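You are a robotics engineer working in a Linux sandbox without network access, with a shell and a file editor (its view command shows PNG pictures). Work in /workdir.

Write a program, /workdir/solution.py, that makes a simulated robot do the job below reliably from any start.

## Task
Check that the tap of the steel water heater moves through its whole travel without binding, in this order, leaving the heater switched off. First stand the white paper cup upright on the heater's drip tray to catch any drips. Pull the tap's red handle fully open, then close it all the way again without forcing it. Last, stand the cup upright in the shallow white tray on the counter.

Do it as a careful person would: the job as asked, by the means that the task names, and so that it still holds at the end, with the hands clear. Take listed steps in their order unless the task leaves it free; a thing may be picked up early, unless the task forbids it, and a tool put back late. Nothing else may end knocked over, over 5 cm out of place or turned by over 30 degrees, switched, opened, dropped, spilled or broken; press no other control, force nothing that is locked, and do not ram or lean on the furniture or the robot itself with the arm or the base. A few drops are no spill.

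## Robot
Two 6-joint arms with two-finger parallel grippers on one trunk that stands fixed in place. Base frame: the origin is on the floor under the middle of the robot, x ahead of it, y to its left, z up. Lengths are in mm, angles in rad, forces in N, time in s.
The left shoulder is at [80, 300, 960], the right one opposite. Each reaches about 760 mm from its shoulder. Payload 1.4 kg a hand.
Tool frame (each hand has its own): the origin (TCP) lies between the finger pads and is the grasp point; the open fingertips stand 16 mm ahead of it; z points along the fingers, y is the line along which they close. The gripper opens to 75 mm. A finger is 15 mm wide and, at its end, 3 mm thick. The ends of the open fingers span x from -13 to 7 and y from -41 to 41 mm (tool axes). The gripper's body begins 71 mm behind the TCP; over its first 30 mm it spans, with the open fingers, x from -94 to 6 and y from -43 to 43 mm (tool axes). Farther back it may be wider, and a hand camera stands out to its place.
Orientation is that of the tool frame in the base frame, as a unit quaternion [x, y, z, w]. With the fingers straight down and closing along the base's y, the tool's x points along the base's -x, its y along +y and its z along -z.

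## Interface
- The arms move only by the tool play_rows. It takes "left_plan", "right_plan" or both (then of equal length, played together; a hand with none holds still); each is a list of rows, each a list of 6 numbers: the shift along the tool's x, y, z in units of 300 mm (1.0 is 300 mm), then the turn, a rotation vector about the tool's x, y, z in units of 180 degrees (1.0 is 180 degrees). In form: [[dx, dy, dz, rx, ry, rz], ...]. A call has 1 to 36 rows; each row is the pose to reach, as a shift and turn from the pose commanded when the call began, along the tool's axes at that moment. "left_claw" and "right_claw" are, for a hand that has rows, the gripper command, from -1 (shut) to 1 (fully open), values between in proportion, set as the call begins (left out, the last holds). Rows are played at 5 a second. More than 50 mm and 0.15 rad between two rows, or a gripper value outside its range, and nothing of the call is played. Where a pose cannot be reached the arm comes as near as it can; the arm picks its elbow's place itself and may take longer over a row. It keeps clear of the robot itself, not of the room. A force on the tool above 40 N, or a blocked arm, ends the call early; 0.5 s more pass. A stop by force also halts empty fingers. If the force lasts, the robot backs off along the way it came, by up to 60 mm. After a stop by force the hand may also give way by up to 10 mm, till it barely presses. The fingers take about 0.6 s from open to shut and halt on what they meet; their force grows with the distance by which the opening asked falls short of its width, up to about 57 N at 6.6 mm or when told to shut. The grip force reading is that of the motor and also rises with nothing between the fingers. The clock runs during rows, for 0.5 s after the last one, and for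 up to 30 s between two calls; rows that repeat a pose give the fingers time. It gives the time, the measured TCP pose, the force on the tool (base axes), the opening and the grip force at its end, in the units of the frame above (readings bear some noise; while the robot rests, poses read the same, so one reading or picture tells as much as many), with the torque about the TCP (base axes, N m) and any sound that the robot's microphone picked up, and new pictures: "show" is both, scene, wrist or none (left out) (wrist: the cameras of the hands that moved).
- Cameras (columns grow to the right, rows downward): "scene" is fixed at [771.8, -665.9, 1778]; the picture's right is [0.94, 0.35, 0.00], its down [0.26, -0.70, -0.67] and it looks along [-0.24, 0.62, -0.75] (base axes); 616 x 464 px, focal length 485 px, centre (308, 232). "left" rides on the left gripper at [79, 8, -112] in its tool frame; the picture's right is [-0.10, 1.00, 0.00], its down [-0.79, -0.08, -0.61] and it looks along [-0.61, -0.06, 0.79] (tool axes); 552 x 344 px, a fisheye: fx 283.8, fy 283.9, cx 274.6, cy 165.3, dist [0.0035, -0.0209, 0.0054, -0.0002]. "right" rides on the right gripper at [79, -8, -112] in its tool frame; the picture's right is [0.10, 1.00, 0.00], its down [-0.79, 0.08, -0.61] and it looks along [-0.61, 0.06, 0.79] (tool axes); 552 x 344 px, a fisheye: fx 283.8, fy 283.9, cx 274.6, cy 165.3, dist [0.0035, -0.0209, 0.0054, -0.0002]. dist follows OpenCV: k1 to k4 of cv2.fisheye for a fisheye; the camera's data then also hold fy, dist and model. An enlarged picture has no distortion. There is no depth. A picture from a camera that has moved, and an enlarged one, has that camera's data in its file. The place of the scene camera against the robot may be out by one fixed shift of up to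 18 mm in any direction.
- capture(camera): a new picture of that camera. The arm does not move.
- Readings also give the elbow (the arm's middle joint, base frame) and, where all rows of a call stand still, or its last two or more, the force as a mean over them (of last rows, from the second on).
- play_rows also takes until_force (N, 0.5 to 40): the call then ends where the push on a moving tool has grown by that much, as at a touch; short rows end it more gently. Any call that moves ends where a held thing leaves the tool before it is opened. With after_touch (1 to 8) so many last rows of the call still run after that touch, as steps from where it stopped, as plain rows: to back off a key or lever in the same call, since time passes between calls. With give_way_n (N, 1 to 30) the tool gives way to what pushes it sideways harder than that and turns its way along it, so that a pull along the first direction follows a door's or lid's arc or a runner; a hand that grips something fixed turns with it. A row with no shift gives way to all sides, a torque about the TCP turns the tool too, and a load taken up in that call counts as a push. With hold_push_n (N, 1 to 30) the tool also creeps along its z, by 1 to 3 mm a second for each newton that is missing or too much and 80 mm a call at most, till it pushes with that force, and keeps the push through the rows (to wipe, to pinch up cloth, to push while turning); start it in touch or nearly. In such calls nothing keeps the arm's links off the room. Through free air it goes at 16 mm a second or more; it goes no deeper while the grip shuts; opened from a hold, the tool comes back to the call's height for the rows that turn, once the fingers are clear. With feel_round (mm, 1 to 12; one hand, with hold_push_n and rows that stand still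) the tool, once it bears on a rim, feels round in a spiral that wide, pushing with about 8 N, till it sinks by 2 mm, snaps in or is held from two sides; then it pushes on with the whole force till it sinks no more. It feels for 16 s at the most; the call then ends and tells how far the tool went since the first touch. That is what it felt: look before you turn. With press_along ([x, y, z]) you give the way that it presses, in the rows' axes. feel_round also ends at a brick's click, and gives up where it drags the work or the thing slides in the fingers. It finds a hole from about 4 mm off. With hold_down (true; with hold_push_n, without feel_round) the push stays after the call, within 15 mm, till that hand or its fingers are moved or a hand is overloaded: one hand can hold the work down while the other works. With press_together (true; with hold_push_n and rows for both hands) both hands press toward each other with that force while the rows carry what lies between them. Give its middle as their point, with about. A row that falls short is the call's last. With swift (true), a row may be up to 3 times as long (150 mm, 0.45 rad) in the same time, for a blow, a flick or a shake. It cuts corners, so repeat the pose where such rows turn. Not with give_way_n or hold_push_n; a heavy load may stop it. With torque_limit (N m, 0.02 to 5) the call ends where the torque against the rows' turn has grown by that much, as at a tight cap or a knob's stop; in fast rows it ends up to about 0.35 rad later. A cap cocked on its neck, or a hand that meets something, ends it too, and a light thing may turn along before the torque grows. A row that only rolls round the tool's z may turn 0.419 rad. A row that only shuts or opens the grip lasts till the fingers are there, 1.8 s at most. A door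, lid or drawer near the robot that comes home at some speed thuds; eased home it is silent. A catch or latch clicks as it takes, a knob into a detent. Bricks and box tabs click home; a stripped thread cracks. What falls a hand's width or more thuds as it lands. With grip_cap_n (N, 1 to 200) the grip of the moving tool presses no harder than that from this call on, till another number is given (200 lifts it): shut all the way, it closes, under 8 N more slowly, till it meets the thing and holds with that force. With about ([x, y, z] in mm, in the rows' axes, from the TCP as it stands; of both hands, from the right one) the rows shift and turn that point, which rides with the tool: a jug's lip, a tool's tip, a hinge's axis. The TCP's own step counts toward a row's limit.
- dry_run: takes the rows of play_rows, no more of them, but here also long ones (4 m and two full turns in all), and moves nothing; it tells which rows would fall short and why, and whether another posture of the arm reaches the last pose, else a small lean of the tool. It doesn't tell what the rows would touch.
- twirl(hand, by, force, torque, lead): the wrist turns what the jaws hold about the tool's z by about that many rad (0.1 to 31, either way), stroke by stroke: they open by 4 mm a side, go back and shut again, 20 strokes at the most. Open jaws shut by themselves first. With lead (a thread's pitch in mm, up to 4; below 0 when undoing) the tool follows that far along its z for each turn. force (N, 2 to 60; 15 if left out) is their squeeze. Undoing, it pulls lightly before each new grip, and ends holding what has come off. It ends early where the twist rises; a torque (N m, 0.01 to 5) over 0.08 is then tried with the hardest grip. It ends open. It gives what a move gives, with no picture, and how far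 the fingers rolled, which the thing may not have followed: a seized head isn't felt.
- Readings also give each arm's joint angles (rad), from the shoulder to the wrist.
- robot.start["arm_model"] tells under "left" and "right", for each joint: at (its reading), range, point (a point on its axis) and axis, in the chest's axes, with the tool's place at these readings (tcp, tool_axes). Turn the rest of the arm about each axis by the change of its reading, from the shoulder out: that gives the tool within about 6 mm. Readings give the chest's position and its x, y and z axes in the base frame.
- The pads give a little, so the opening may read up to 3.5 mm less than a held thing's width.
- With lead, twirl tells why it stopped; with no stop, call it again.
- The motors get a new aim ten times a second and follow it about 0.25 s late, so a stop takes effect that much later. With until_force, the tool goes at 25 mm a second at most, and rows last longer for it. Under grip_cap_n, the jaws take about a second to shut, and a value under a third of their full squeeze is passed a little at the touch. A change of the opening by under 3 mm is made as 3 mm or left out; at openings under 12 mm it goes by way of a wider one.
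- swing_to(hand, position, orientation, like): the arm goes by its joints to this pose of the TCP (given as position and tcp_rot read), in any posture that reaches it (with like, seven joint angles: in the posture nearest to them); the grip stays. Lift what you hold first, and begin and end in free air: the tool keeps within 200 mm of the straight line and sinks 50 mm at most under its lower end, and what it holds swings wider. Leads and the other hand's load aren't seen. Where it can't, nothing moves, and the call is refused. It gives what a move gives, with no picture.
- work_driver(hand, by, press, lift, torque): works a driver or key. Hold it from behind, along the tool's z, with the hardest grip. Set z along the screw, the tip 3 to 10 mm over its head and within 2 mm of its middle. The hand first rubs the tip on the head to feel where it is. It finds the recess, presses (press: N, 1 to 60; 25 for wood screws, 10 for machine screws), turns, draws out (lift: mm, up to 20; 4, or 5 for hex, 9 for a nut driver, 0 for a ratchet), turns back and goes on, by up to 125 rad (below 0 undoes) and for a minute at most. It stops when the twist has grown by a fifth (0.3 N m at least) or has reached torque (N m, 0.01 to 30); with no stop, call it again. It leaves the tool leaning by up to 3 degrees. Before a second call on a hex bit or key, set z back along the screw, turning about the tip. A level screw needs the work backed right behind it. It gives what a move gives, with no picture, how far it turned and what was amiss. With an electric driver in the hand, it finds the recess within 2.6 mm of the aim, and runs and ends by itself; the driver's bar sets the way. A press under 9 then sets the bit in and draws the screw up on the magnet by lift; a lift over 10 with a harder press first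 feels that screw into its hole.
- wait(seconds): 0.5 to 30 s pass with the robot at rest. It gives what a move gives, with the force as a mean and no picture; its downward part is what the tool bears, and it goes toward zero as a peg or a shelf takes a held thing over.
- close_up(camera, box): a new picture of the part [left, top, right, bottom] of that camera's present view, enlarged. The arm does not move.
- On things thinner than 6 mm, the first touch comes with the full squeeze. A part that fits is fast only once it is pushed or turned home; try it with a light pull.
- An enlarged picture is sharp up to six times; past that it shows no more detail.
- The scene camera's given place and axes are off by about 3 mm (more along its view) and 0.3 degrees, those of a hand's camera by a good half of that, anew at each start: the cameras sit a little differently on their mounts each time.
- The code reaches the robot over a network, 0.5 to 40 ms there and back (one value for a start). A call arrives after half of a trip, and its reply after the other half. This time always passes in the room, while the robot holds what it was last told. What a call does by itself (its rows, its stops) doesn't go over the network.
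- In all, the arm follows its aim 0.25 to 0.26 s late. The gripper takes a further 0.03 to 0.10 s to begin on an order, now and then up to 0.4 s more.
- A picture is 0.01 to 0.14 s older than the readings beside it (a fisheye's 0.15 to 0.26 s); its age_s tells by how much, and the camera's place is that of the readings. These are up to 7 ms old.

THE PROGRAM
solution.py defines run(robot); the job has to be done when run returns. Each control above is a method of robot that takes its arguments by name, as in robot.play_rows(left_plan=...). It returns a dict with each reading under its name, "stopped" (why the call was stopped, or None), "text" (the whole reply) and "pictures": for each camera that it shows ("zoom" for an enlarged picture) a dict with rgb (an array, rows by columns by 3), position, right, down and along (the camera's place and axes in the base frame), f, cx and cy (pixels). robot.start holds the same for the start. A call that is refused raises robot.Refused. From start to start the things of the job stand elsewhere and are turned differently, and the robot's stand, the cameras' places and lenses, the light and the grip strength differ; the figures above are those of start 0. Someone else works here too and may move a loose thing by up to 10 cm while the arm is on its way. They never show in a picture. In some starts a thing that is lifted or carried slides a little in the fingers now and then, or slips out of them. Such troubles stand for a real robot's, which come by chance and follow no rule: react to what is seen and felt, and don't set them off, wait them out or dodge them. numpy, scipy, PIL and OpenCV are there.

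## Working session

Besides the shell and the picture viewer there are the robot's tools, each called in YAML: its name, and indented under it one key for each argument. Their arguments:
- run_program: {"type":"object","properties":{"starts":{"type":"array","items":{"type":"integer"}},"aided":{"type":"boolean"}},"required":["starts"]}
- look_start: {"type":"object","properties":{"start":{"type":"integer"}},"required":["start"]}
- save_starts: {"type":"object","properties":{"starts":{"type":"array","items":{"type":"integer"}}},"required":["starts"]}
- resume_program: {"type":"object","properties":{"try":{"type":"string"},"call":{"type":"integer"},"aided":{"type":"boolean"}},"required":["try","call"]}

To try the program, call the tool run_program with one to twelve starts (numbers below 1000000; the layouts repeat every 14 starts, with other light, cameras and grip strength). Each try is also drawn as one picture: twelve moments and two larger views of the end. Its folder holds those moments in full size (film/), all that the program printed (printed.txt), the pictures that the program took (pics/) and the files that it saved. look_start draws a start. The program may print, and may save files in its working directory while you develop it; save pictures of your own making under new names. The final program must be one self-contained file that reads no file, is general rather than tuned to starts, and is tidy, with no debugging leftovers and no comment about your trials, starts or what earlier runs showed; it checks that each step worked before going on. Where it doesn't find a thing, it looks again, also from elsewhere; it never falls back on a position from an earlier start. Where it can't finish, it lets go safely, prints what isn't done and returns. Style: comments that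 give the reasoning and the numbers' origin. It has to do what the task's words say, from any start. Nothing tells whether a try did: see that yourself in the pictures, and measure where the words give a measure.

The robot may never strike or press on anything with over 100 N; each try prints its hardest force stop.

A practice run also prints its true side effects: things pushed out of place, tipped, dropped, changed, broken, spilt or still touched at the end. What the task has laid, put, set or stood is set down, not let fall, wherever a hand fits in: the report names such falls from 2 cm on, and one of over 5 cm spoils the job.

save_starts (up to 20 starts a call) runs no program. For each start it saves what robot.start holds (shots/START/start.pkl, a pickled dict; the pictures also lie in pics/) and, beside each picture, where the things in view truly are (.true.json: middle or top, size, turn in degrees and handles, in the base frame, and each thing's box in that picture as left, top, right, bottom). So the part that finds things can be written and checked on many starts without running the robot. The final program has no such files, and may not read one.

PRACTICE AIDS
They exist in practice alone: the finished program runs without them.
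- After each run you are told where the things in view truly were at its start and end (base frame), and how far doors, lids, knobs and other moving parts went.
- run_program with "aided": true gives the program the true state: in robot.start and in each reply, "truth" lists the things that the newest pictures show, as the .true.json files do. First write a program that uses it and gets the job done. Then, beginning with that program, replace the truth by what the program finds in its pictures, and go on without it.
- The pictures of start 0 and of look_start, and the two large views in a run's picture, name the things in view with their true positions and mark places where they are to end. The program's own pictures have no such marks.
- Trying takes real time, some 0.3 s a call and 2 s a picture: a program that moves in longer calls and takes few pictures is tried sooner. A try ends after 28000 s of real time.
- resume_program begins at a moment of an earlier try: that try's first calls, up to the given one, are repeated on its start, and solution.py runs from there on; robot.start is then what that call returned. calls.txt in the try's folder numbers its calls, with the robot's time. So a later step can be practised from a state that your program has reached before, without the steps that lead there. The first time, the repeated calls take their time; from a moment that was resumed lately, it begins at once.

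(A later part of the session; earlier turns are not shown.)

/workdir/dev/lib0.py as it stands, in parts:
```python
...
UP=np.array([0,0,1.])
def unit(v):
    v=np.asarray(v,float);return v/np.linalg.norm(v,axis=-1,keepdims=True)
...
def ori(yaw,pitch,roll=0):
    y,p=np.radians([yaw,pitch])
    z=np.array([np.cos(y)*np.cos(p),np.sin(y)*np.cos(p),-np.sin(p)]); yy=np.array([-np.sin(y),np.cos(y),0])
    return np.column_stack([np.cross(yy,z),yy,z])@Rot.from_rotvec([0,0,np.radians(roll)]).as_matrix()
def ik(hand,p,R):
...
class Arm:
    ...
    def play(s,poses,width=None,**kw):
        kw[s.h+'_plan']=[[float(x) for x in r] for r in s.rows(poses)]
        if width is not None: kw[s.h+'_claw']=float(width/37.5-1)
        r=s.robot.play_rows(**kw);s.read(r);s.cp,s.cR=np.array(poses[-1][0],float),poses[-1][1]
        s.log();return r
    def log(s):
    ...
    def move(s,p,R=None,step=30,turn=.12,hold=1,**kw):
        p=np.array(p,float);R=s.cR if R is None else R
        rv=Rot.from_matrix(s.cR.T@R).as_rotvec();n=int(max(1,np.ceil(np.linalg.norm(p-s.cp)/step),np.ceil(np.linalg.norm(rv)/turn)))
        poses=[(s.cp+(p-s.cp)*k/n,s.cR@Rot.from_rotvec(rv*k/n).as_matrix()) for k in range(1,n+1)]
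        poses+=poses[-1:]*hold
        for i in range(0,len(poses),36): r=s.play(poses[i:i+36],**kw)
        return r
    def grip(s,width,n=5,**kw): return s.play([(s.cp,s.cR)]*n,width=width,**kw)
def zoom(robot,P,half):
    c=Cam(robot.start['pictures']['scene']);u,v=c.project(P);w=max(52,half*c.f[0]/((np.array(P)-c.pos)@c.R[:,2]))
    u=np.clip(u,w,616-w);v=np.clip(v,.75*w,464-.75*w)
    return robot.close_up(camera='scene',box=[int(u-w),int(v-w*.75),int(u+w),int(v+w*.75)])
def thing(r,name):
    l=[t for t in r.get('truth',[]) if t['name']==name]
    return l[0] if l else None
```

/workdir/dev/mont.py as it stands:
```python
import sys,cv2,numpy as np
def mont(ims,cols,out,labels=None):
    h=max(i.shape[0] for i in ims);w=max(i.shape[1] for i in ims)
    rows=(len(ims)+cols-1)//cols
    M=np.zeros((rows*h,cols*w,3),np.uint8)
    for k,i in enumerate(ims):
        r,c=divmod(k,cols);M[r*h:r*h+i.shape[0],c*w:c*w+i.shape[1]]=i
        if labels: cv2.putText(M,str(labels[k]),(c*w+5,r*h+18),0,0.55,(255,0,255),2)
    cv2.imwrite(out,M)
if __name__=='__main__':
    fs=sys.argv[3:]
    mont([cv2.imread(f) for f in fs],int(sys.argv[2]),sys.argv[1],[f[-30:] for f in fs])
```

View /workdir/pics/m1.png

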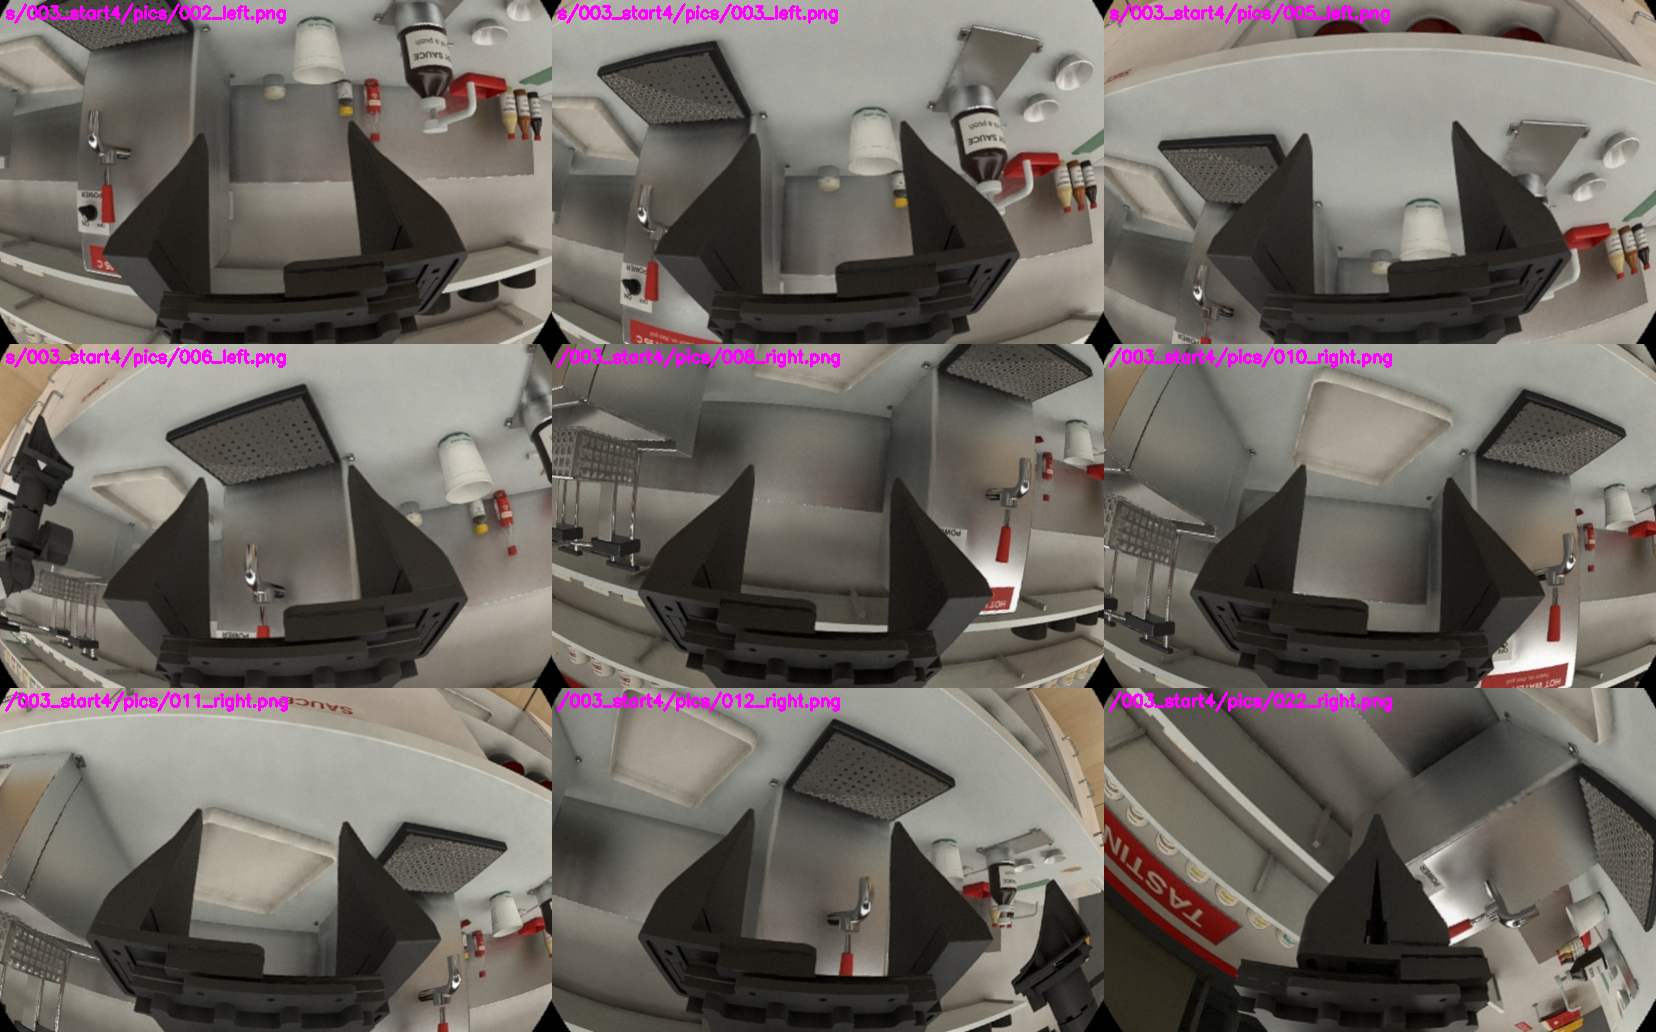

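View /workdir/pics/m2.png

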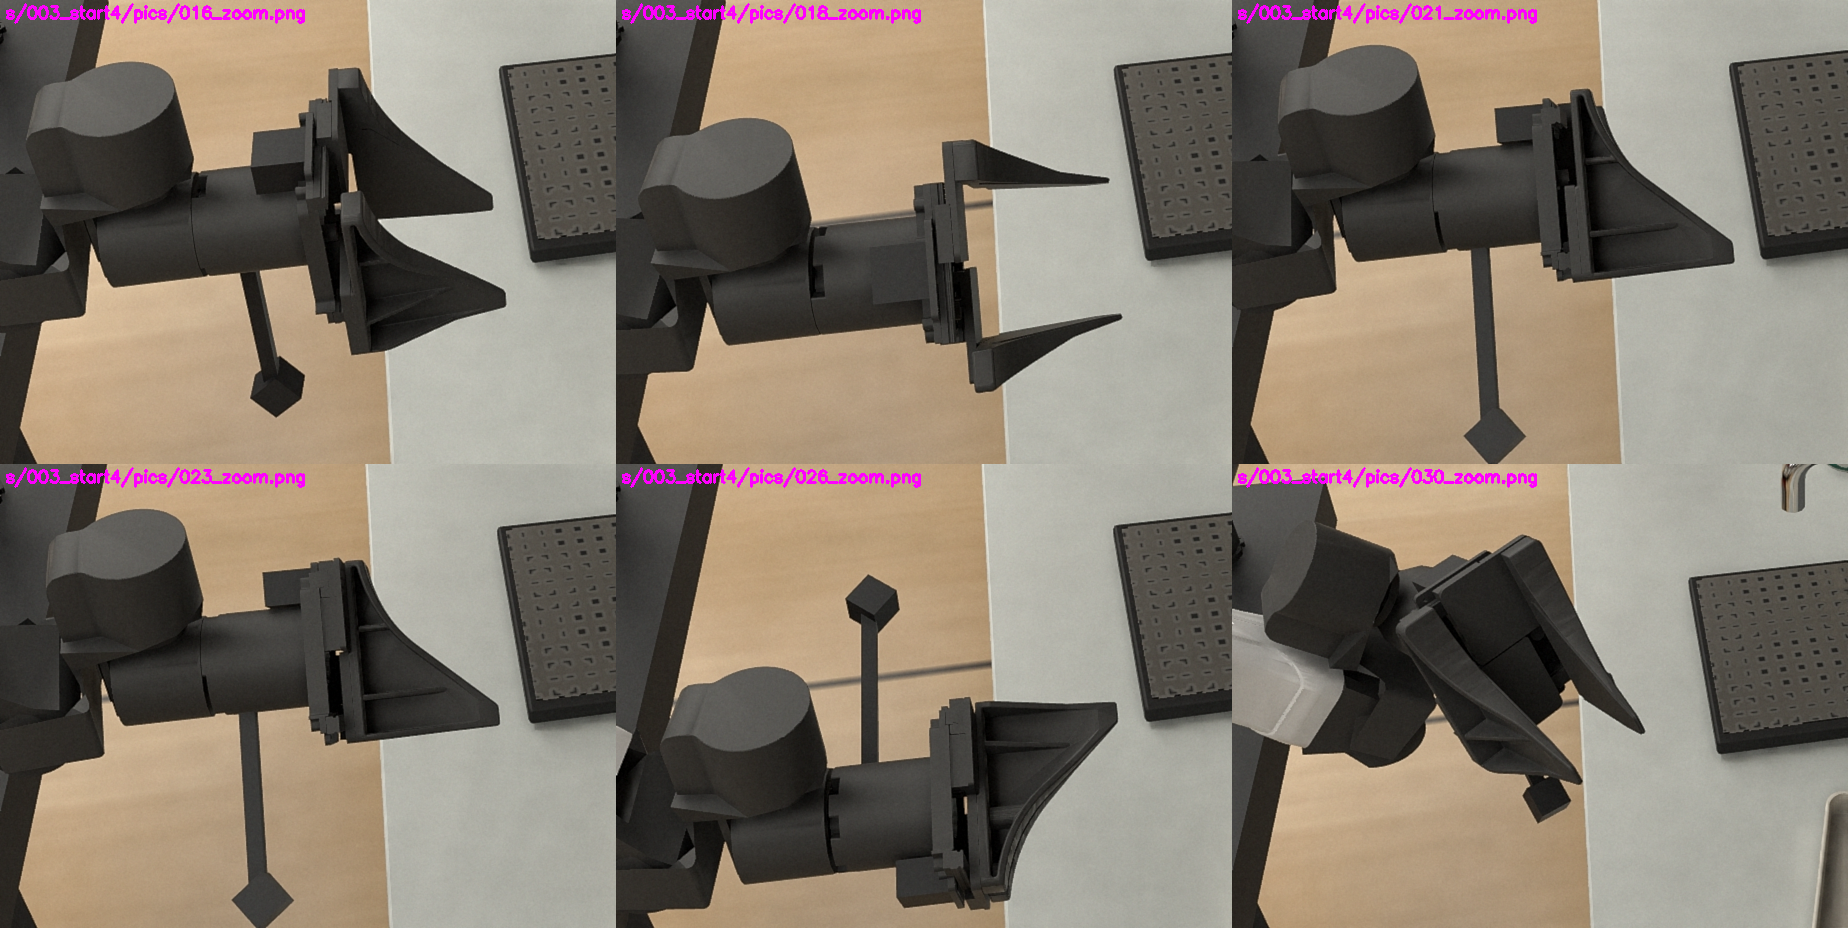

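```bash
cd /workdir; cat > dev/e2.py <<'E'
def rimpose(hand,c,zrim,side,pitch,depth=7):
    b=np.array([60,300 if hand=='left' else -300]);d=np.array(c[:2])-b
    yaw=np.arctan2(d[1],d[0])+side*np.arcsin(41/np.linalg.norm(d))
    h=np.array([np.cos(yaw),np.sin(yaw),0]);n=np.cross(UP,h)
    R=Rot.from_rotvec(-side*h*np.radians(6)).as_matrix()@ori(np.degrees(yaw),pitch)
    return np.array([c[0],c[1],zrim-depth])+side*41*n+3*h,R
def show(r,*names):
    for n in names:
        t=thing(r,n)
        if t: print('   ',n,t.get('centre'),'tilt',t.get('tilt'),t.get('foot_top_z'),'now',t.get('now'))
def carry(robot,a,c0,z0,c1,z1,side):
    for pitch in range(32,0,-1):
        if min(ik(a.h,*rimpose(a.h,c,z+105+25,side,pitch))[1] for c,z in((c0,z0),(c1,z1)))>3: break
    print('pitch',pitch)
    p,R=rimpose(a.h,c0,z0+105,side,pitch)
    h=unit(R[:,2]*[1,1,0])
    a.move(p+UP*45-h*70,R,width=40,show='wrist')
    a.move(p+UP*35-h*12,R,show='wrist')
    show(a.move(p,R,step=10,show='wrist'),'paper cup');zoom(robot,p,150)
    show(a.grip(0,n=8,grip_cap_n=12,show='wrist'),'paper cup');zoom(robot,p,150)
    show(a.move(p+UP*45-h*20,R,step=10,show='wrist'),'paper cup')
    q,Q=rimpose(a.h,c1,z1+105,side,pitch);g=unit(Q[:,2]*[1,1,0])
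    zc=884+105+15
    a.move(np.r_[(p-h*max(20,p[0]-620))[:2],zc],R)
    a.move(np.r_[(q-g*60)[:2],zc],Q)
    show(a.move(q+UP*15,Q,show='wrist'),'paper cup')
    for k in range(5):
        show(a.move(q+UP*(10-5*k),Q,hold=2,show='wrist'),'paper cup')
    zoom(robot,q,150)
    show(a.grip(35,show='wrist'),'paper cup')
    a.move(q+UP*35-g*15,Q,step=10)
    show(a.move(q+UP*55-g*130,Q,show='wrist'),'paper cup')
def run(robot):
    s=robot.start
    cup=np.array(thing(s,'paper cup')['centre']);tap=np.array(thing(s,'hot water tap')['pivot']);tray=np.array(thing(s,'tasting tray')['top'])
    L,Rr=Arm(robot,'left'),Arm(robot,'right')
    for a,sg in((L,1),(Rr,-1)):
        a.move([330,300*sg,990],ori(0,70))
        a.move([400,300*sg,1060],ori(0,40))
    spot=tap+[-45,0,0]
    carry(robot,L,cup,860,spot,884,1 if cup[1]-tap[1]<290 else -1)
    yaw=np.degrees(np.arctan2(tap[1]-300,tap[0]-60))
    def tp(ang,pitch=-20):
        t=np.radians(ang);u=np.array([-np.sin(t),0,np.cos(t)]);z=ori(yaw*.8,pitch)[:,2];y=unit(np.cross(u,z))
        return tap+u*72,np.column_stack([np.cross(y,z),y,z])
    p,R=tp(0);h=unit(R[:,2]*[1,1,0]);print(ik('left',p,R))
    L.move(p-h*190,ori(yaw,10))
    L.move(p-h*90,R,width=60,show='wrist')
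    L.move(p-h*30,R,show='wrist')
    show(L.move(p,R,step=10,show='wrist'),'hot water tap');zoom(robot,p-[50,0,30],150)
    show(L.grip(0,n=8,grip_cap_n=30,show='wrist'),'hot water tap')
    for ang in (5,10,20,30,40,50,55,60,65,70,60,50,40,30,20,10,5,0,-5):
        print('ang',ang);show(L.move(*tp(ang,-20+max(ang,0)*.2),step=5,hold=3,show='wrist'),'hot water tap')
        if ang in(30,70):zoom(robot,p-[50,0,30],150)
    L.grip(60);show(L.move(p-h*120,R,show='wrist'),'hot water tap')
    L.move([420,280,1150],ori(0,20))
    carry(robot,Rr,thing(robot.capture(camera='scene'),'paper cup')['centre'],884,tray,864,1)
E
cat dev/lib0.py dev/e2.py > solution.py
```

```text
(no output)
```

run_program:
  starts: [4]
  aided: true

```text
start 4: the program ran to its end; ended at 113 s after 74 calls; force stops 0; side effects: none; picture: runs/004_start4/film.png
truly, at the start (base frame, mm): paper cup middle [794.0, 363.0, 913.0], turned -97.0 degrees; hot water drip tray top [660.0, 20.0, 884.0], turned -90.0 degrees; hot water tap middle [700.0, 20.0, 1182.0], turned to 0.0 degrees (shut 0.0, open 60.0); tasting tray top [768.0, -323.0, 864.0], turned -16.0 degrees; tasting tray middle [768.0, -323.0, 875.0], turned -16.0 degrees; soy sauce pump plunger middle [696.0, 540.0, 1064.0], slid to -0.0 (shut 0.0, open 13.0); sauce cupboard door middle [479.0, -251.0, 471.0], turned to 0.0 degrees (shut 0.0, open 105.0); sauce dish middle [590.0, 700.0, 874.0], turned 180.0 degrees; tasting bowl middle [628.0, 397.0, 515.0], turned -87.0 degrees
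truly, at the end (base frame, mm): paper cup middle [713.0, 39.0, 937.0], turned 154.0 degrees; hot water drip tray top [660.0, 20.0, 884.0], turned -90.0 degrees; hot water tap middle [690.0, 20.0, 1181.0], turned to 9.5 degrees (shut 0.0, open 60.0); tasting tray top [768.0, -323.0, 864.0], turned -16.0 degrees; tasting tray middle [768.0, -323.0, 875.0], turned -16.0 degrees; instant water heater power switch middle [747.0, -65.0, 1210.0], turned to 0.0 degrees (shut 0.0, open 90.0); soy sauce pump plunger middle [696.0, 540.0, 1064.0], slid to -0.0 (shut 0.0, open 13.0)
truly, parts that move: hot water tap turns from 0 (shut) to 60 (open) degrees: 0 at the start, 0 to 58 on the way, 9.5 at the end; soy sauce pump plunger slides from 0 (shut) to 13 (open) mm: -0 at the start, -0 to -0 on the way, -0 at the end; sauce cupboard door turns from 0 (shut) to 105 (open) degrees: 0 at the start, 0 to 0 on the way, 0 at the end; instant water heater power switch turns from 0 (shut) to 90 (open) degrees: 0 at the start, 0 to 0 on the way, 0 at the end; dial turns from 0 (shut) to 355 (open) degrees: 0 at the start, 0 to 0 on the way, 0 at the end
.0 g0.1 None []
    paper cup [699.0, 67.0, 937.0] tilt 0 [884.0, 989.0] now None
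t95.0 right p[650.7  51.1 994.7] err[-0.1  3.2 12.7] rerr[ 0.8 -1.2  0.3] F[-3.1 -1.3  0.6] M[0.04, -0.05, 0.02] w0.0 g34.3 None []
    paper cup [713.0, 39.0, 937.0] tilt 0 [884.0, 989.0] now None
t96.8 right p[ 634.9   41.1 1016.8] err[  1.8   2.6 -10.2] rerr[-0.3  0.5  0.3] F[ 3.1  1.5 -0.6] M[0.06, -0.05, 0.03] w0.0 g35.0 None []
    paper cup [713.0, 39.0, 937.0] tilt 0 [884.0, 989.0] now None
t97.7 right p[622.7  34.7 993.3] err[ -0.9   1.3 -10.7] rerr[-0.7  0.8  0.2] F[10.6  6.4  2.6] M[-0.03, 0.1, 0.07] w0.0 g34.3 None []
t100.6 right p[ 708.9 -279.7 1007.3] err[-1.1  1.1  3.3] rerr[-0.3 -0.3  0.2] F[ 2.9 -0.2  0.5] M[-0.02, 0.06, 0.02] w0.0 g34.9 None []
t102.0 right p[ 770.2 -279.1  980.5] err[0.2 2.8 3.5] rerr[-0.2 -0.5  0.1] F[-12.9  -0.2  -2.4] M[-0.06, -0.08, -0.01] w0.0 g34.7 None []
    paper cup [713.0, 39.0, 937.0] tilt 0 [884.0, 989.0] now None
t103.1 right p[ 771.  -278.8  980.2] err[1.  3.1 8.2] rerr[-0.2 -0.7  0.1] F[2.2 0.1 2.7] M[0.0, 0.04, -0.02] w0.0 g34.7 None []
    paper cup [713.0, 39.0, 937.0] tilt 0 [884.0, 989.0] now None
t104.2 right p[ 770.  -279.1  965.7] err[ 0.   2.8 -1.3] rerr[-0.2  0.4  0. ] F[ 1.3 -0.3  0.9] M[-0.02, 0.07, -0.02] w0.0 g34.6 None []
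    paper cup [713.0, 39.0, 937.0] tilt 0 [884.0, 989.0] now None
t105.3 right p[ 771.  -279.4  964. ] err[1.  2.5 2. ] rerr[-0.2  0.1  0.1] F[5.1 1.7 0.8] M[-0.04, 0.05, -0.05] w0.0 g34.7 None []
    paper cup [713.0, 39.0, 937.0] tilt 0 [884.0, 989.0] now None
t106.5 right p[ 770.2 -280.1  951.5] err[ 0.2  1.8 -5.5] rerr[-0.2  0.9  0. ] F[ 6.9  0.5 -0.6] M[-0.03, 0.04, -0.02] w0.0 g34.5 None []
    paper cup [713.0, 39.0, 937.0] tilt 0 [884.0, 989.0] now None
t107.6 right p[ 770.1 -280.8  943.4] err[ 0.1  1.1 -8.6] rerr[-0.2  1.   0. ] F[ 6.7  0.8 -0.4] M[-0.01, 0.08, -0.05] w0.0 g34.8 None []
    paper cup [713.0, 39.0, 937.0] tilt 0 [884.0, 989.0] now None
t109.5 right p[ 769.9 -280.6  941.9] err[ -0.1   1.3 -10.1] rerr[-0.1  1.2  0.1] F[9.3 0.4 1. ] M[-0.04, 0.09, -0.02] w35.1 g0.1 None []
    paper cup [713.0, 39.0, 937.0] tilt 0 [884.0, 989.0] now None
t111.3 right p[ 756.2 -281.6  987.2] err[ 1.2  0.1 -9.8] rerr[-0.2  0.5 -0.1] F[ 4.6  1.5 -0.2] M[-0.04, -0.09, -0.01] w35.1 g0.0 None []
t112.8 right p[ 641.  -280.7 1008.7] err[ 1.  -1.2 -8.3] rerr[-0.3  0.9  0.3] F[ 5.6 -0.3  1. ] M[0.0, 0.05, 0.02] w35.1 g0.0 None []
    paper cup [713.0, 39.0, 937.0] tilt 0 [884.0, 989.0] now None
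```

```bash
cd /workdir; R=runs/004_start4; sed -n 5,100p $R/printed.txt | sed 's/ None \[\]//; s/ now None//; s/  */ /g; s/M\[[^]]*\]//; s/tilt None None//; s/\.0,/,/g;s/hot water tap \[[^]]*\]//' | awk '/^ /{printf "%s",$0;next}/^ang/{printf "\n%s ",$0;a=1;next}{if(a)printf "%s",$0; else printf "\n%s",$0;a=0}'; python3 dev/mont.py pics/m2.png 3 $(ls $R/pics/*zoom.png|head -6)
```

```text
pitch 14
t10.0 left p[ 726.3 318.7 1007.5] err[-2. 0.5 4.5] rerr[-0.2 -0.3 -0.1] F[-12.3 -1.1 -0.2]  w40.0 g0.1
t11.1 left p[787.1 321.2 998. ] err[ 0.9 -0.2 5. ] rerr[-0.1 -0.8 -0.1] F[-11. -0.7 -1.9]  w40.0 g0.1
t12.7 left p[800.6 322.3 992.4] err[ 2.4 0.2 34.4] rerr[ 0.2 -3.8 -0.1] F[-8.8 -0.1 2.3]  w40.0 g0.1 paper cup [797, 363, 913.0] tilt 0 [860, 965.0]
t16.8 left p[802.6 322.2 995.6] err[ 4.4 0.1 37.6] rerr[ 0.4 -4.9 -0.1] F[-4.5 -0.3 2.1]  w8.9 g11.5 paper cup [798, 358, 915.0] tilt 4 [859, 971.0]
t18.6 left p[781.1 319.3 994.3] err[ 2.8 -1.7 -8.7] rerr[ 0.3 0.4 -0.3] F[ 5.5 0. -0.1]  w8.4 g10.3 paper cup [775, 356, 914.0] tilt 3 [859, 969.0]
t20.5 left p[623. 312.3 997.8] err[ 2.7 0.2 -6.2] rerr[ 0.3 1.2 -0.2] F[5.9 0.9 1. ]  w8.4 g9.7
t23.4 left p[ 584.5 11.8 1013.6] err[-0.1 1.7 9.6] rerr[-0.5 -1.6 0.6] F[-2.8 0.9 1.9]  w5.7 g9.7
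t25.2 left p[ 637.9 -20.3 1016.7] err[ 0. -2.9 19.7] rerr[-1.5 -2.8 -0.2] F[-4.8 3.6 0.3]  w3.8 g8.1 paper cup [669, 21, 937.0] tilt 1 [884, 991.0]
t26.4 left p[ 638. -20.8 1016.3] err[ 0.1 -3.4 24.3] rerr[-1.6 -3. -0.3] F[-3.7 1.7 3.1]  w3.8 g8.6 paper cup [669, 21, 937.0] tilt 1 [884, 991.0]
t27.5 left p[ 638.9 -21.9 1016.1] err[ 1. -4.5 29.1] rerr[-1.7 -3.3 -0.3] F[-0.5 -0.8 3.2]  w3.8 g8.0 paper cup [670, 20, 937.0] tilt 0 [884, 990.0]
t29.2 left p[ 640.3 -21.7 1016.2] err[ 2.4 -4.3 34.2] rerr[-2.2 -4. -0.2] F[-1.3 1.2 3.3]  w3.5 g10.7 paper cup [671, 20, 937.0] tilt 0 [884, 990.0]
t30.4 left p[ 641.2 -21.8 1016. ] err[ 3.3 -4.4 39. ] rerr[-2.4 -4.3 -0.2] F[-0.2 -0.2 5.4]  w3.5 g10.4 paper cup [671, 19, 937.0] tilt 0 [884, 989.0]
t31.5 left p[ 642.5 -22.5 1016.2] err[ 4.6 -5.1 44.2] rerr[-2.7 -5. -0.3] F[-1.1 0.3 4.8]  w3.5 g10.3 paper cup [673, 18, 937.0] tilt 0 [884, 989.0]
t33.4 left p[ 641. -21.9 1009. ] err[ 3.1 -4.5 37. ] rerr[-2.3 -4.2 -0.3] F[-1.3 0.8 3.3]  w35.4 g0.1 paper cup [674, 19, 936.0] tilt 0 [883, 989.0]
t35.1 left p[ 626.8 -13.2 1012.2] err[ 2.2 -2.7 -4.8] rerr[ 0.3 0.1 -0.3] F[ 3. -0.5 -0.5]  w35.4 g0.0
t36.7 left p[ 524.3 42.2 1033.8] err[ 1.9 -0. -3.2] rerr[ 0.8 0.6 -0.1] F[ 4.4 -1.4 0.5]  w35.4 g0.0 paper cup [669, 11, 937.0] tilt 0 [884, 989.0]
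(array([-0.43914511, 0.7844725 , 1.00179528, -0.56646237, 0.10260622, 0.037486 ]), np.float64(36.96571203568698))
t38.6 left p[ 522.1 79.3 1185.9] err[ 1.9 -2.3 -8.1] rerr[ 0.7 0.6 -0.2] F[-0.2 -0.7 -1.9]  w35.4 g0.0
t40.3 left p[ 612.5 49.1 1193.1] err[-2.4 -0.1 -0.9] rerr[ 0.2 0.8 -0.1] F[-5.2 2.2 -1.2]  w60.5 g0.1
t41.6 left p[ 667.9 30.7 1199.4] err[-3.7 1. 5.4] rerr[-0.3 -0.5 0.2] F[-11.4 4.6 -3.3]  w60.5 g0.1
t43.0 left p[ 695.6 19.7 1201. ] err[-4.4 -0.3 7. ] rerr[-0.3 -0.7 0.4] F[-8.2 3.6 -2.5]  w60.5 g0.1   now 0.0
t46.7 left p[ 696.3 18.5 1199. ] err[-3.7 -1.5 5. ] rerr[-0.2 -0.5 -0.1] F[-6.5 1.9 -0.6]  w20.0 g24.9   now 0.0
ang 5 t48.2 left p[ 694.2 17. 1199.9] err[ 0.5 -3. 6.2] rerr[-1.4 -1.2 -0.7] F[ 7.1 -3.9 2. ]  w20.0 g25.6   now 1.3
ang 10 t49.8 left p[ 688. 17.9 1199. ] err[ 0.5 -2.1 6.1] rerr[-0.8 -1.4 -0.8] F[ 7.8 -4.5 2.2]  w20.0 g26.2   now 6.3
ang 20 t51.5 left p[ 677.3 18.6 1196.7] err[ 1.9 -1.4 7. ] rerr[-0.7 -1.9 -0.6] F[ 7.9 -4. 2.2]  w20.0 g25.6   now 14.6
ang 30 t53.2 left p[ 667.1 19.6 1193. ] err[ 3.1 -0.4 8.6] rerr[-0.9 -1.9 -0.1] F[ 7. -3.8 1.7]  w20.0 g26.3   now 23.0
ang 40 t55.0 left p[ 656.1 21.2 1186.6] err[2.4 1.2 9.4] rerr[-1.4 -1.9 0.2] F[ 6.1 -3.2 2.4]  w20.2 g27.4   now 33.0
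ang 50 t56.7 left p[ 647.7 22.4 1179.7] err[ 2.9 2.4 11.4] rerr[-2.3 -1.9 0.2] F[ 6.4 -2. 2.3]  w20.2 g27.0   now 41.7
ang 55 t58.2 left p[ 644. 23. 1176.5] err[ 3. 3. 13.2] rerr[-3.3 -2. 0.3] F[ 4.6 -1.6 2.3]  w20.2 g27.4   now 45.5
ang 60 t59.8 left p[ 641.2 24.1 1172.9] err[ 3.6 4.1 14.9] rerr[-4. -1.7 0. ] F[ 4.2 -1.4 1.7]  w20.0 g26.8   now 49.7
ang 65 t61.3 left p[ 639.1 24.8 1170.6] err[ 4.4 4.8 18.2] rerr[-5.9 -1.7 -0.2] F[3.7 2.1 2.1]  w20.5 g27.7   now 52.6
ang 70 t62.8 left p[ 636.2 25.9 1165.9] err[ 3.9 5.9 19.3] rerr[-6.7 -1.6 -0.3] F[3.1 2.3 1.2]  w20.5 g28.3   now 58.0
ang 60 t65.1 left p[ 636.9 26. 1165.8] err[-0.7 6. 7.8] rerr[ 1.3 -1.2 0.9] F[-4.6 1.6 0.2]  w19.7 g31.5   now 57.2
ang 50 t66.8 left p[ 641.6 26.9 1170.3] err[-3.2 6.9 2. ] rerr[ 3. -0.4 2.4] F[-8.8 3.3 -0.7]  w20.0 g33.1   now 52.4
ang 40 t68.5 left p[ 649.5 25. 1178.7] err[-4.2 5. 1.5] rerr[ 2.9 -0.2 2.6] F[-5.6 -0.4 0.2]  w20.2 g31.3   now 44.7
ang 30 t70.3 left p[ 659.1 22.1 1186.9] err[-4.9 2.1 2.5] rerr[ 3. -0. 1.6] F[-8.8 2.3 -0.2]  w20.2 g32.1   now 36.6
ang 20 t72.0 left p[ 668.9 19.8 1194.2] err[-6.5 -0.2 4.5] rerr[ 2.9 -0.6 1.2] F[-8.1 1.1 -0.4]  w20.2 g32.0   now 29.2
ang 10 t73.7 left p[ 681. 17.6 1200.5] err[-6.5 -2.4 7.6] rerr[ 2.5 -0.9 0.9] F[-9.4 2.1 0.3]  w20.0 g31.4   now 20.8
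ang 5 t75.2 left p[ 686.4 16.5 1202.7] err[-7.3 -3.5 9. ] rerr[ 2.5 -1.2 0.6] F[-7.3 1.1 0.3]  w20.0 g31.1   now 17.0
ang 0 t76.8 left p[ 692.7 15.1 1204.9] err[-7.3 -4.9 10.9] rerr[ 2.4 -1.6 0.2] F[-8.4 1.6 -1.1]  w20.0 g31.1   now 12.9
ang -5 t78.3 left p[ 698.2 14.1 1206.2] err[-8.1 -5.9 12.5] rerr[ 2.4 -2.1 0. ] F[-5.9 0.9 -0.4]  w20.0 g31.2   now 9.5
t80.2 left p[ 702.4 19.6 1203.3] err[-3.9 -0.4 9.6] rerr[ 0.1 -1. -0.1] F[-2.2 1. 0.1]  w60.2 g0.0
t82.0 left p[ 590.7 59.4 1186.6] err[ 4.2 0.5 -7.4] rerr[ 0.3 0.9 -0.3] F[ 4.6 -1.7 0.5]  w60.2 g0.2
```

View /workdir/pics/m2.png

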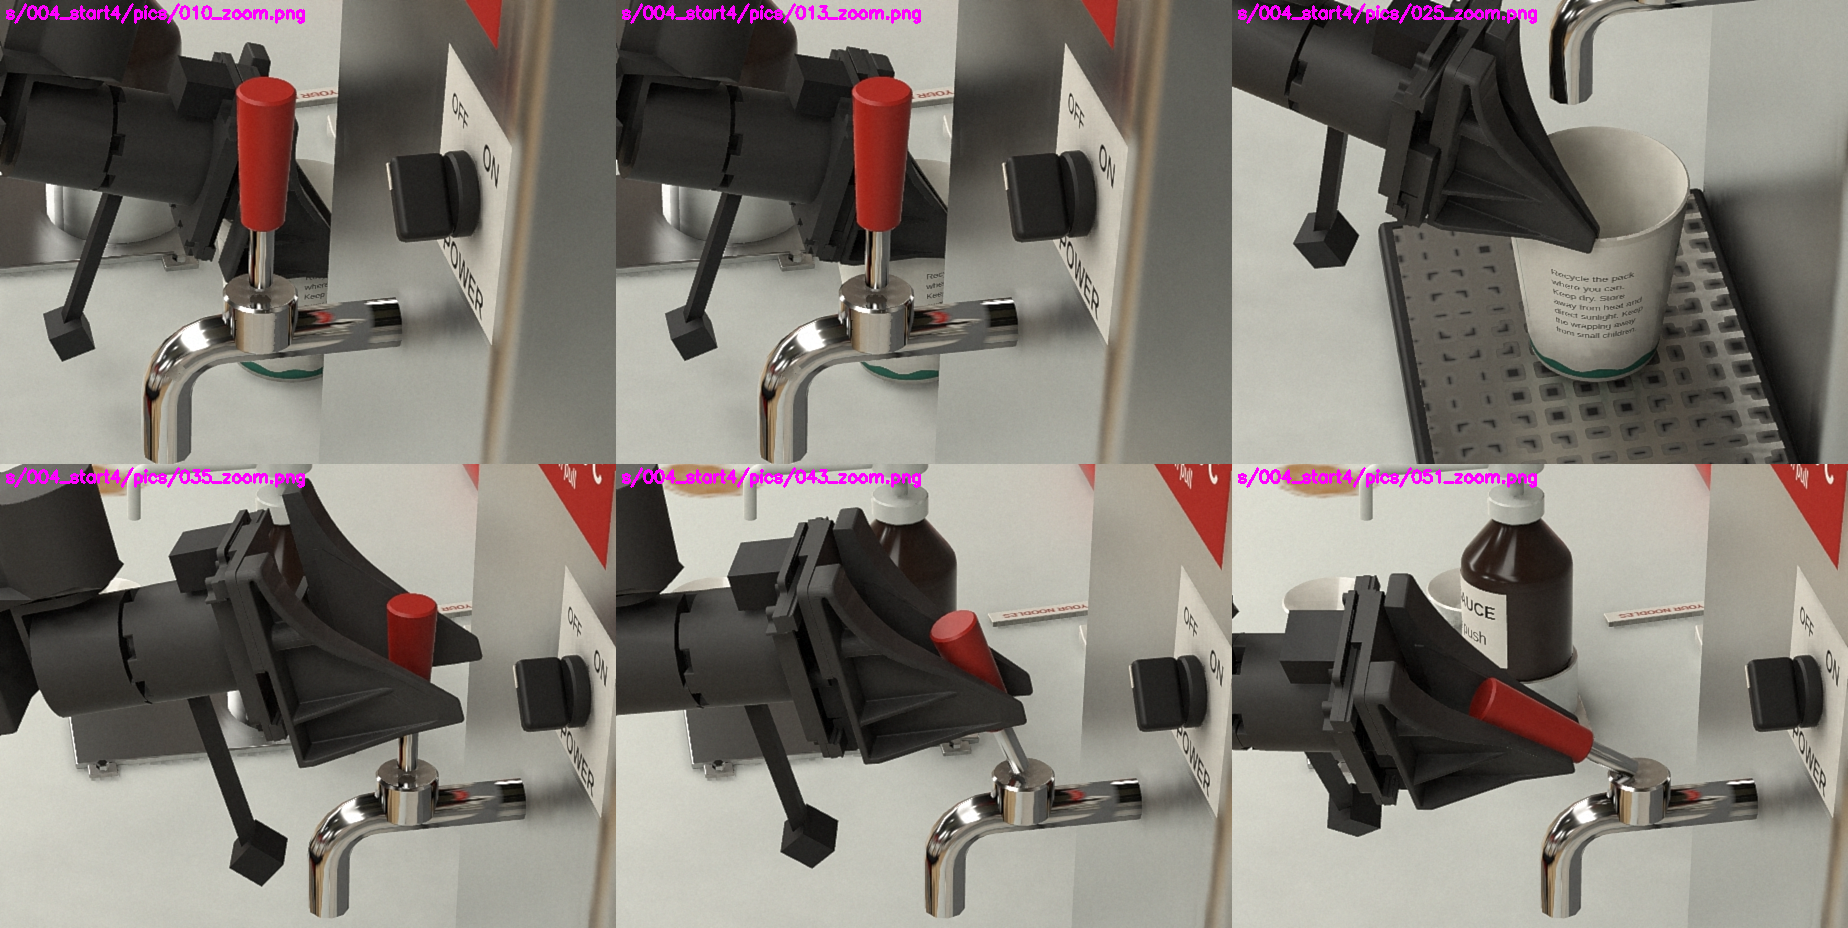

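```bash
cd /workdir; R=runs/004_start4; ls $R/pics/*.png | xargs -n1 basename | tr '\n' ' '; L=($(ls $R/pics/*left.png)); python3 dev/mont.py pics/m1.png 3 ${L[1]} ${L[2]} ${L[4]} ${L[6]} ${L[13]} ${L[14]} ${L[16]} ${L[17]} ${L[27]}
```

```text
000_left.png 000_right.png 000_scene.png 006_left.png 007_left.png 009_left.png 010_zoom.png 011_left.png 013_zoom.png 014_left.png 018_left.png 019_left.png 020_left.png 021_left.png 023_left.png 024_left.png 025_zoom.png 026_left.png 029_left.png 031_left.png 033_left.png 034_left.png 035_zoom.png 036_left.png 038_left.png 039_left.png 040_left.png 041_left.png 043_zoom.png 044_left.png 045_left.png 046_left.png 048_left.png 049_left.png 050_left.png 051_zoom.png 052_left.png 054_left.png 055_left.png 056_left.png 058_zoom.png 059_left.png 060_left.png 061_left.png 062_left.png 064_left.png 066_left.png 069_scene.png 070_right.png 071_right.png 072_right.png 074_zoom.png 075_right.png 076_zoom.png 077_right.png 081_right.png 083_right.png 084_right.png 085_right.png 086_right.png 087_right.png 089_zoom.png 090_right.png 092_right.png 
```

View /workdir/pics/m1.png

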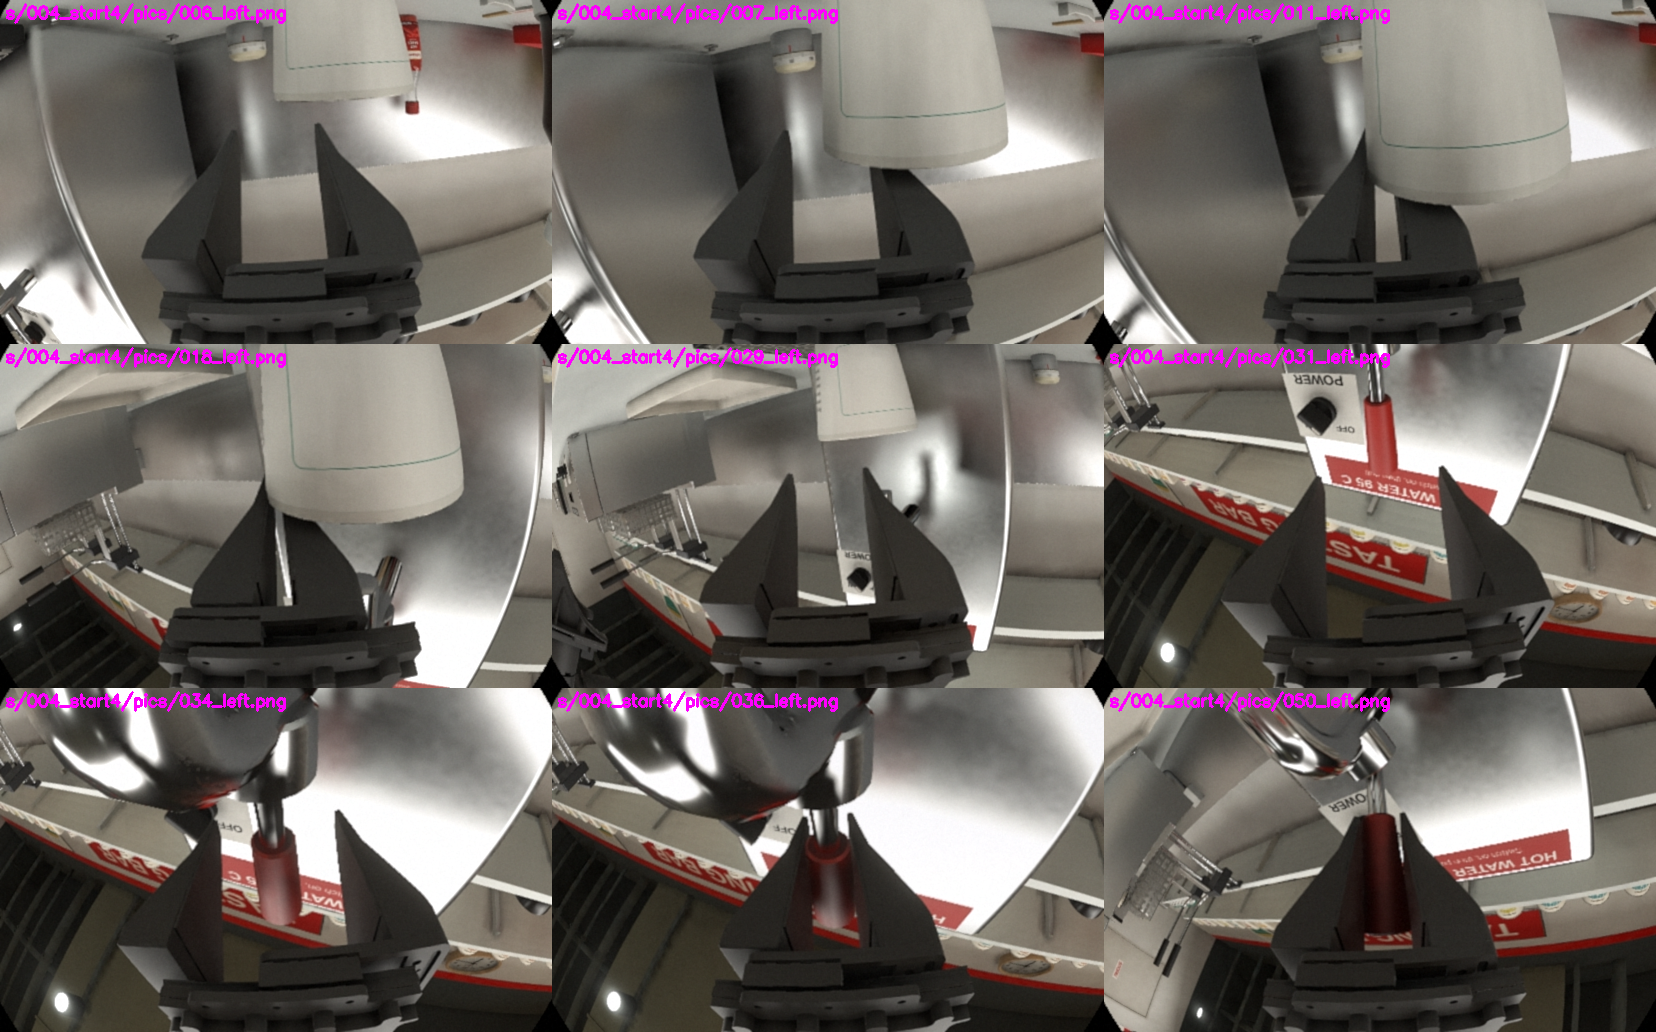

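View /workdir/runs/003_start4/pics/031_zoom.png

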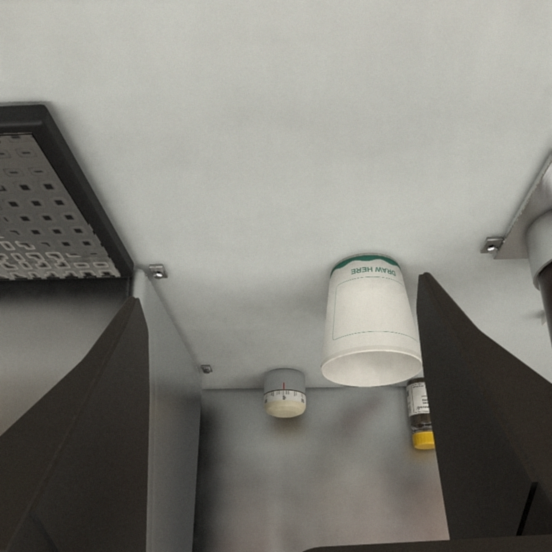

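```bash
cd /workdir
cat > dev/e3.py <<'E'
def run(robot):
    s=robot.start
    cup=np.array(thing(s,'paper cup')['centre']);tap=np.array(thing(s,'hot water tap')['pivot']);tray=np.array(thing(s,'tasting tray')['top'])
    D={'truth':s['truth'],'start':s}
    D['z_cup']=zoom(robot,cup,110);D['z_tap']=zoom(robot,tap+[10,0,40],170);D['z_drip']=zoom(robot,tap+[-40,0,-245],170);D['z_tray']=zoom(robot,tray,260);D['z_heater']=zoom(robot,tap+[0,0,-20],380)
    L,Rr=Arm(robot,'left'),Arm(robot,'right')
    def shot(a,name,p,R,box):
        D[a.h+'_'+name]=a.move(p,R,show='wrist',hold=3)
        D[a.h+'_'+name+'_z']=robot.close_up(camera=a.h,box=box)
    for a,sg in((L,1),(Rr,-1)):
        a.move([330,300*sg,990],ori(0,70))
        shot(a,'survey',[400,300*sg,1130],ori(0,55),[104,0,448,344])
        yaw=np.degrees(np.arctan2(tap[1]-300*sg,tap[0]-110));h=ori(yaw,0)[:,2]
        shot(a,'drip',tap*[1,1,0]+[-50,0,1060]-h*170,ori(yaw,52),[104,0,448,344])
        shot(a,'low',tap*[1,1,0]+[-50,0,1010]-h*110,ori(yaw,28),[104,0,448,344])
        shot(a,'tapfar',tap+[0,0,70]-h*170,ori(yaw,10),[104,0,448,344])
        if sg==1:
            shot(a,'tapnear',tap+[-70,10,85],ori(-10,-10),[154,0,398,244])
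            a.move(tap+[0,0,70]-h*220,ori(yaw,10))
            yaw=np.degrees(np.arctan2(cup[1]-300*sg,cup[0]-60));h=ori(yaw,0)[:,2]
            shot(a,'cupfar',cup*[1,1,0]+[0,0,1070]-h*150,ori(yaw,35),[104,0,448,344])
            shot(a,'cupnear',cup*[1,1,0]+[0,-30,1030]-h*70,ori(yaw,25),[174,0,418,244])
        a.move([400,300*sg,1130],ori(0,40))
    pickle.dump(D,open('data.pkl','wb'))
E
sed 's/^        s.log();return r/        return r/' dev/lib0.py | cat - dev/e3.py > solution.py
```

```text
(no output)
```

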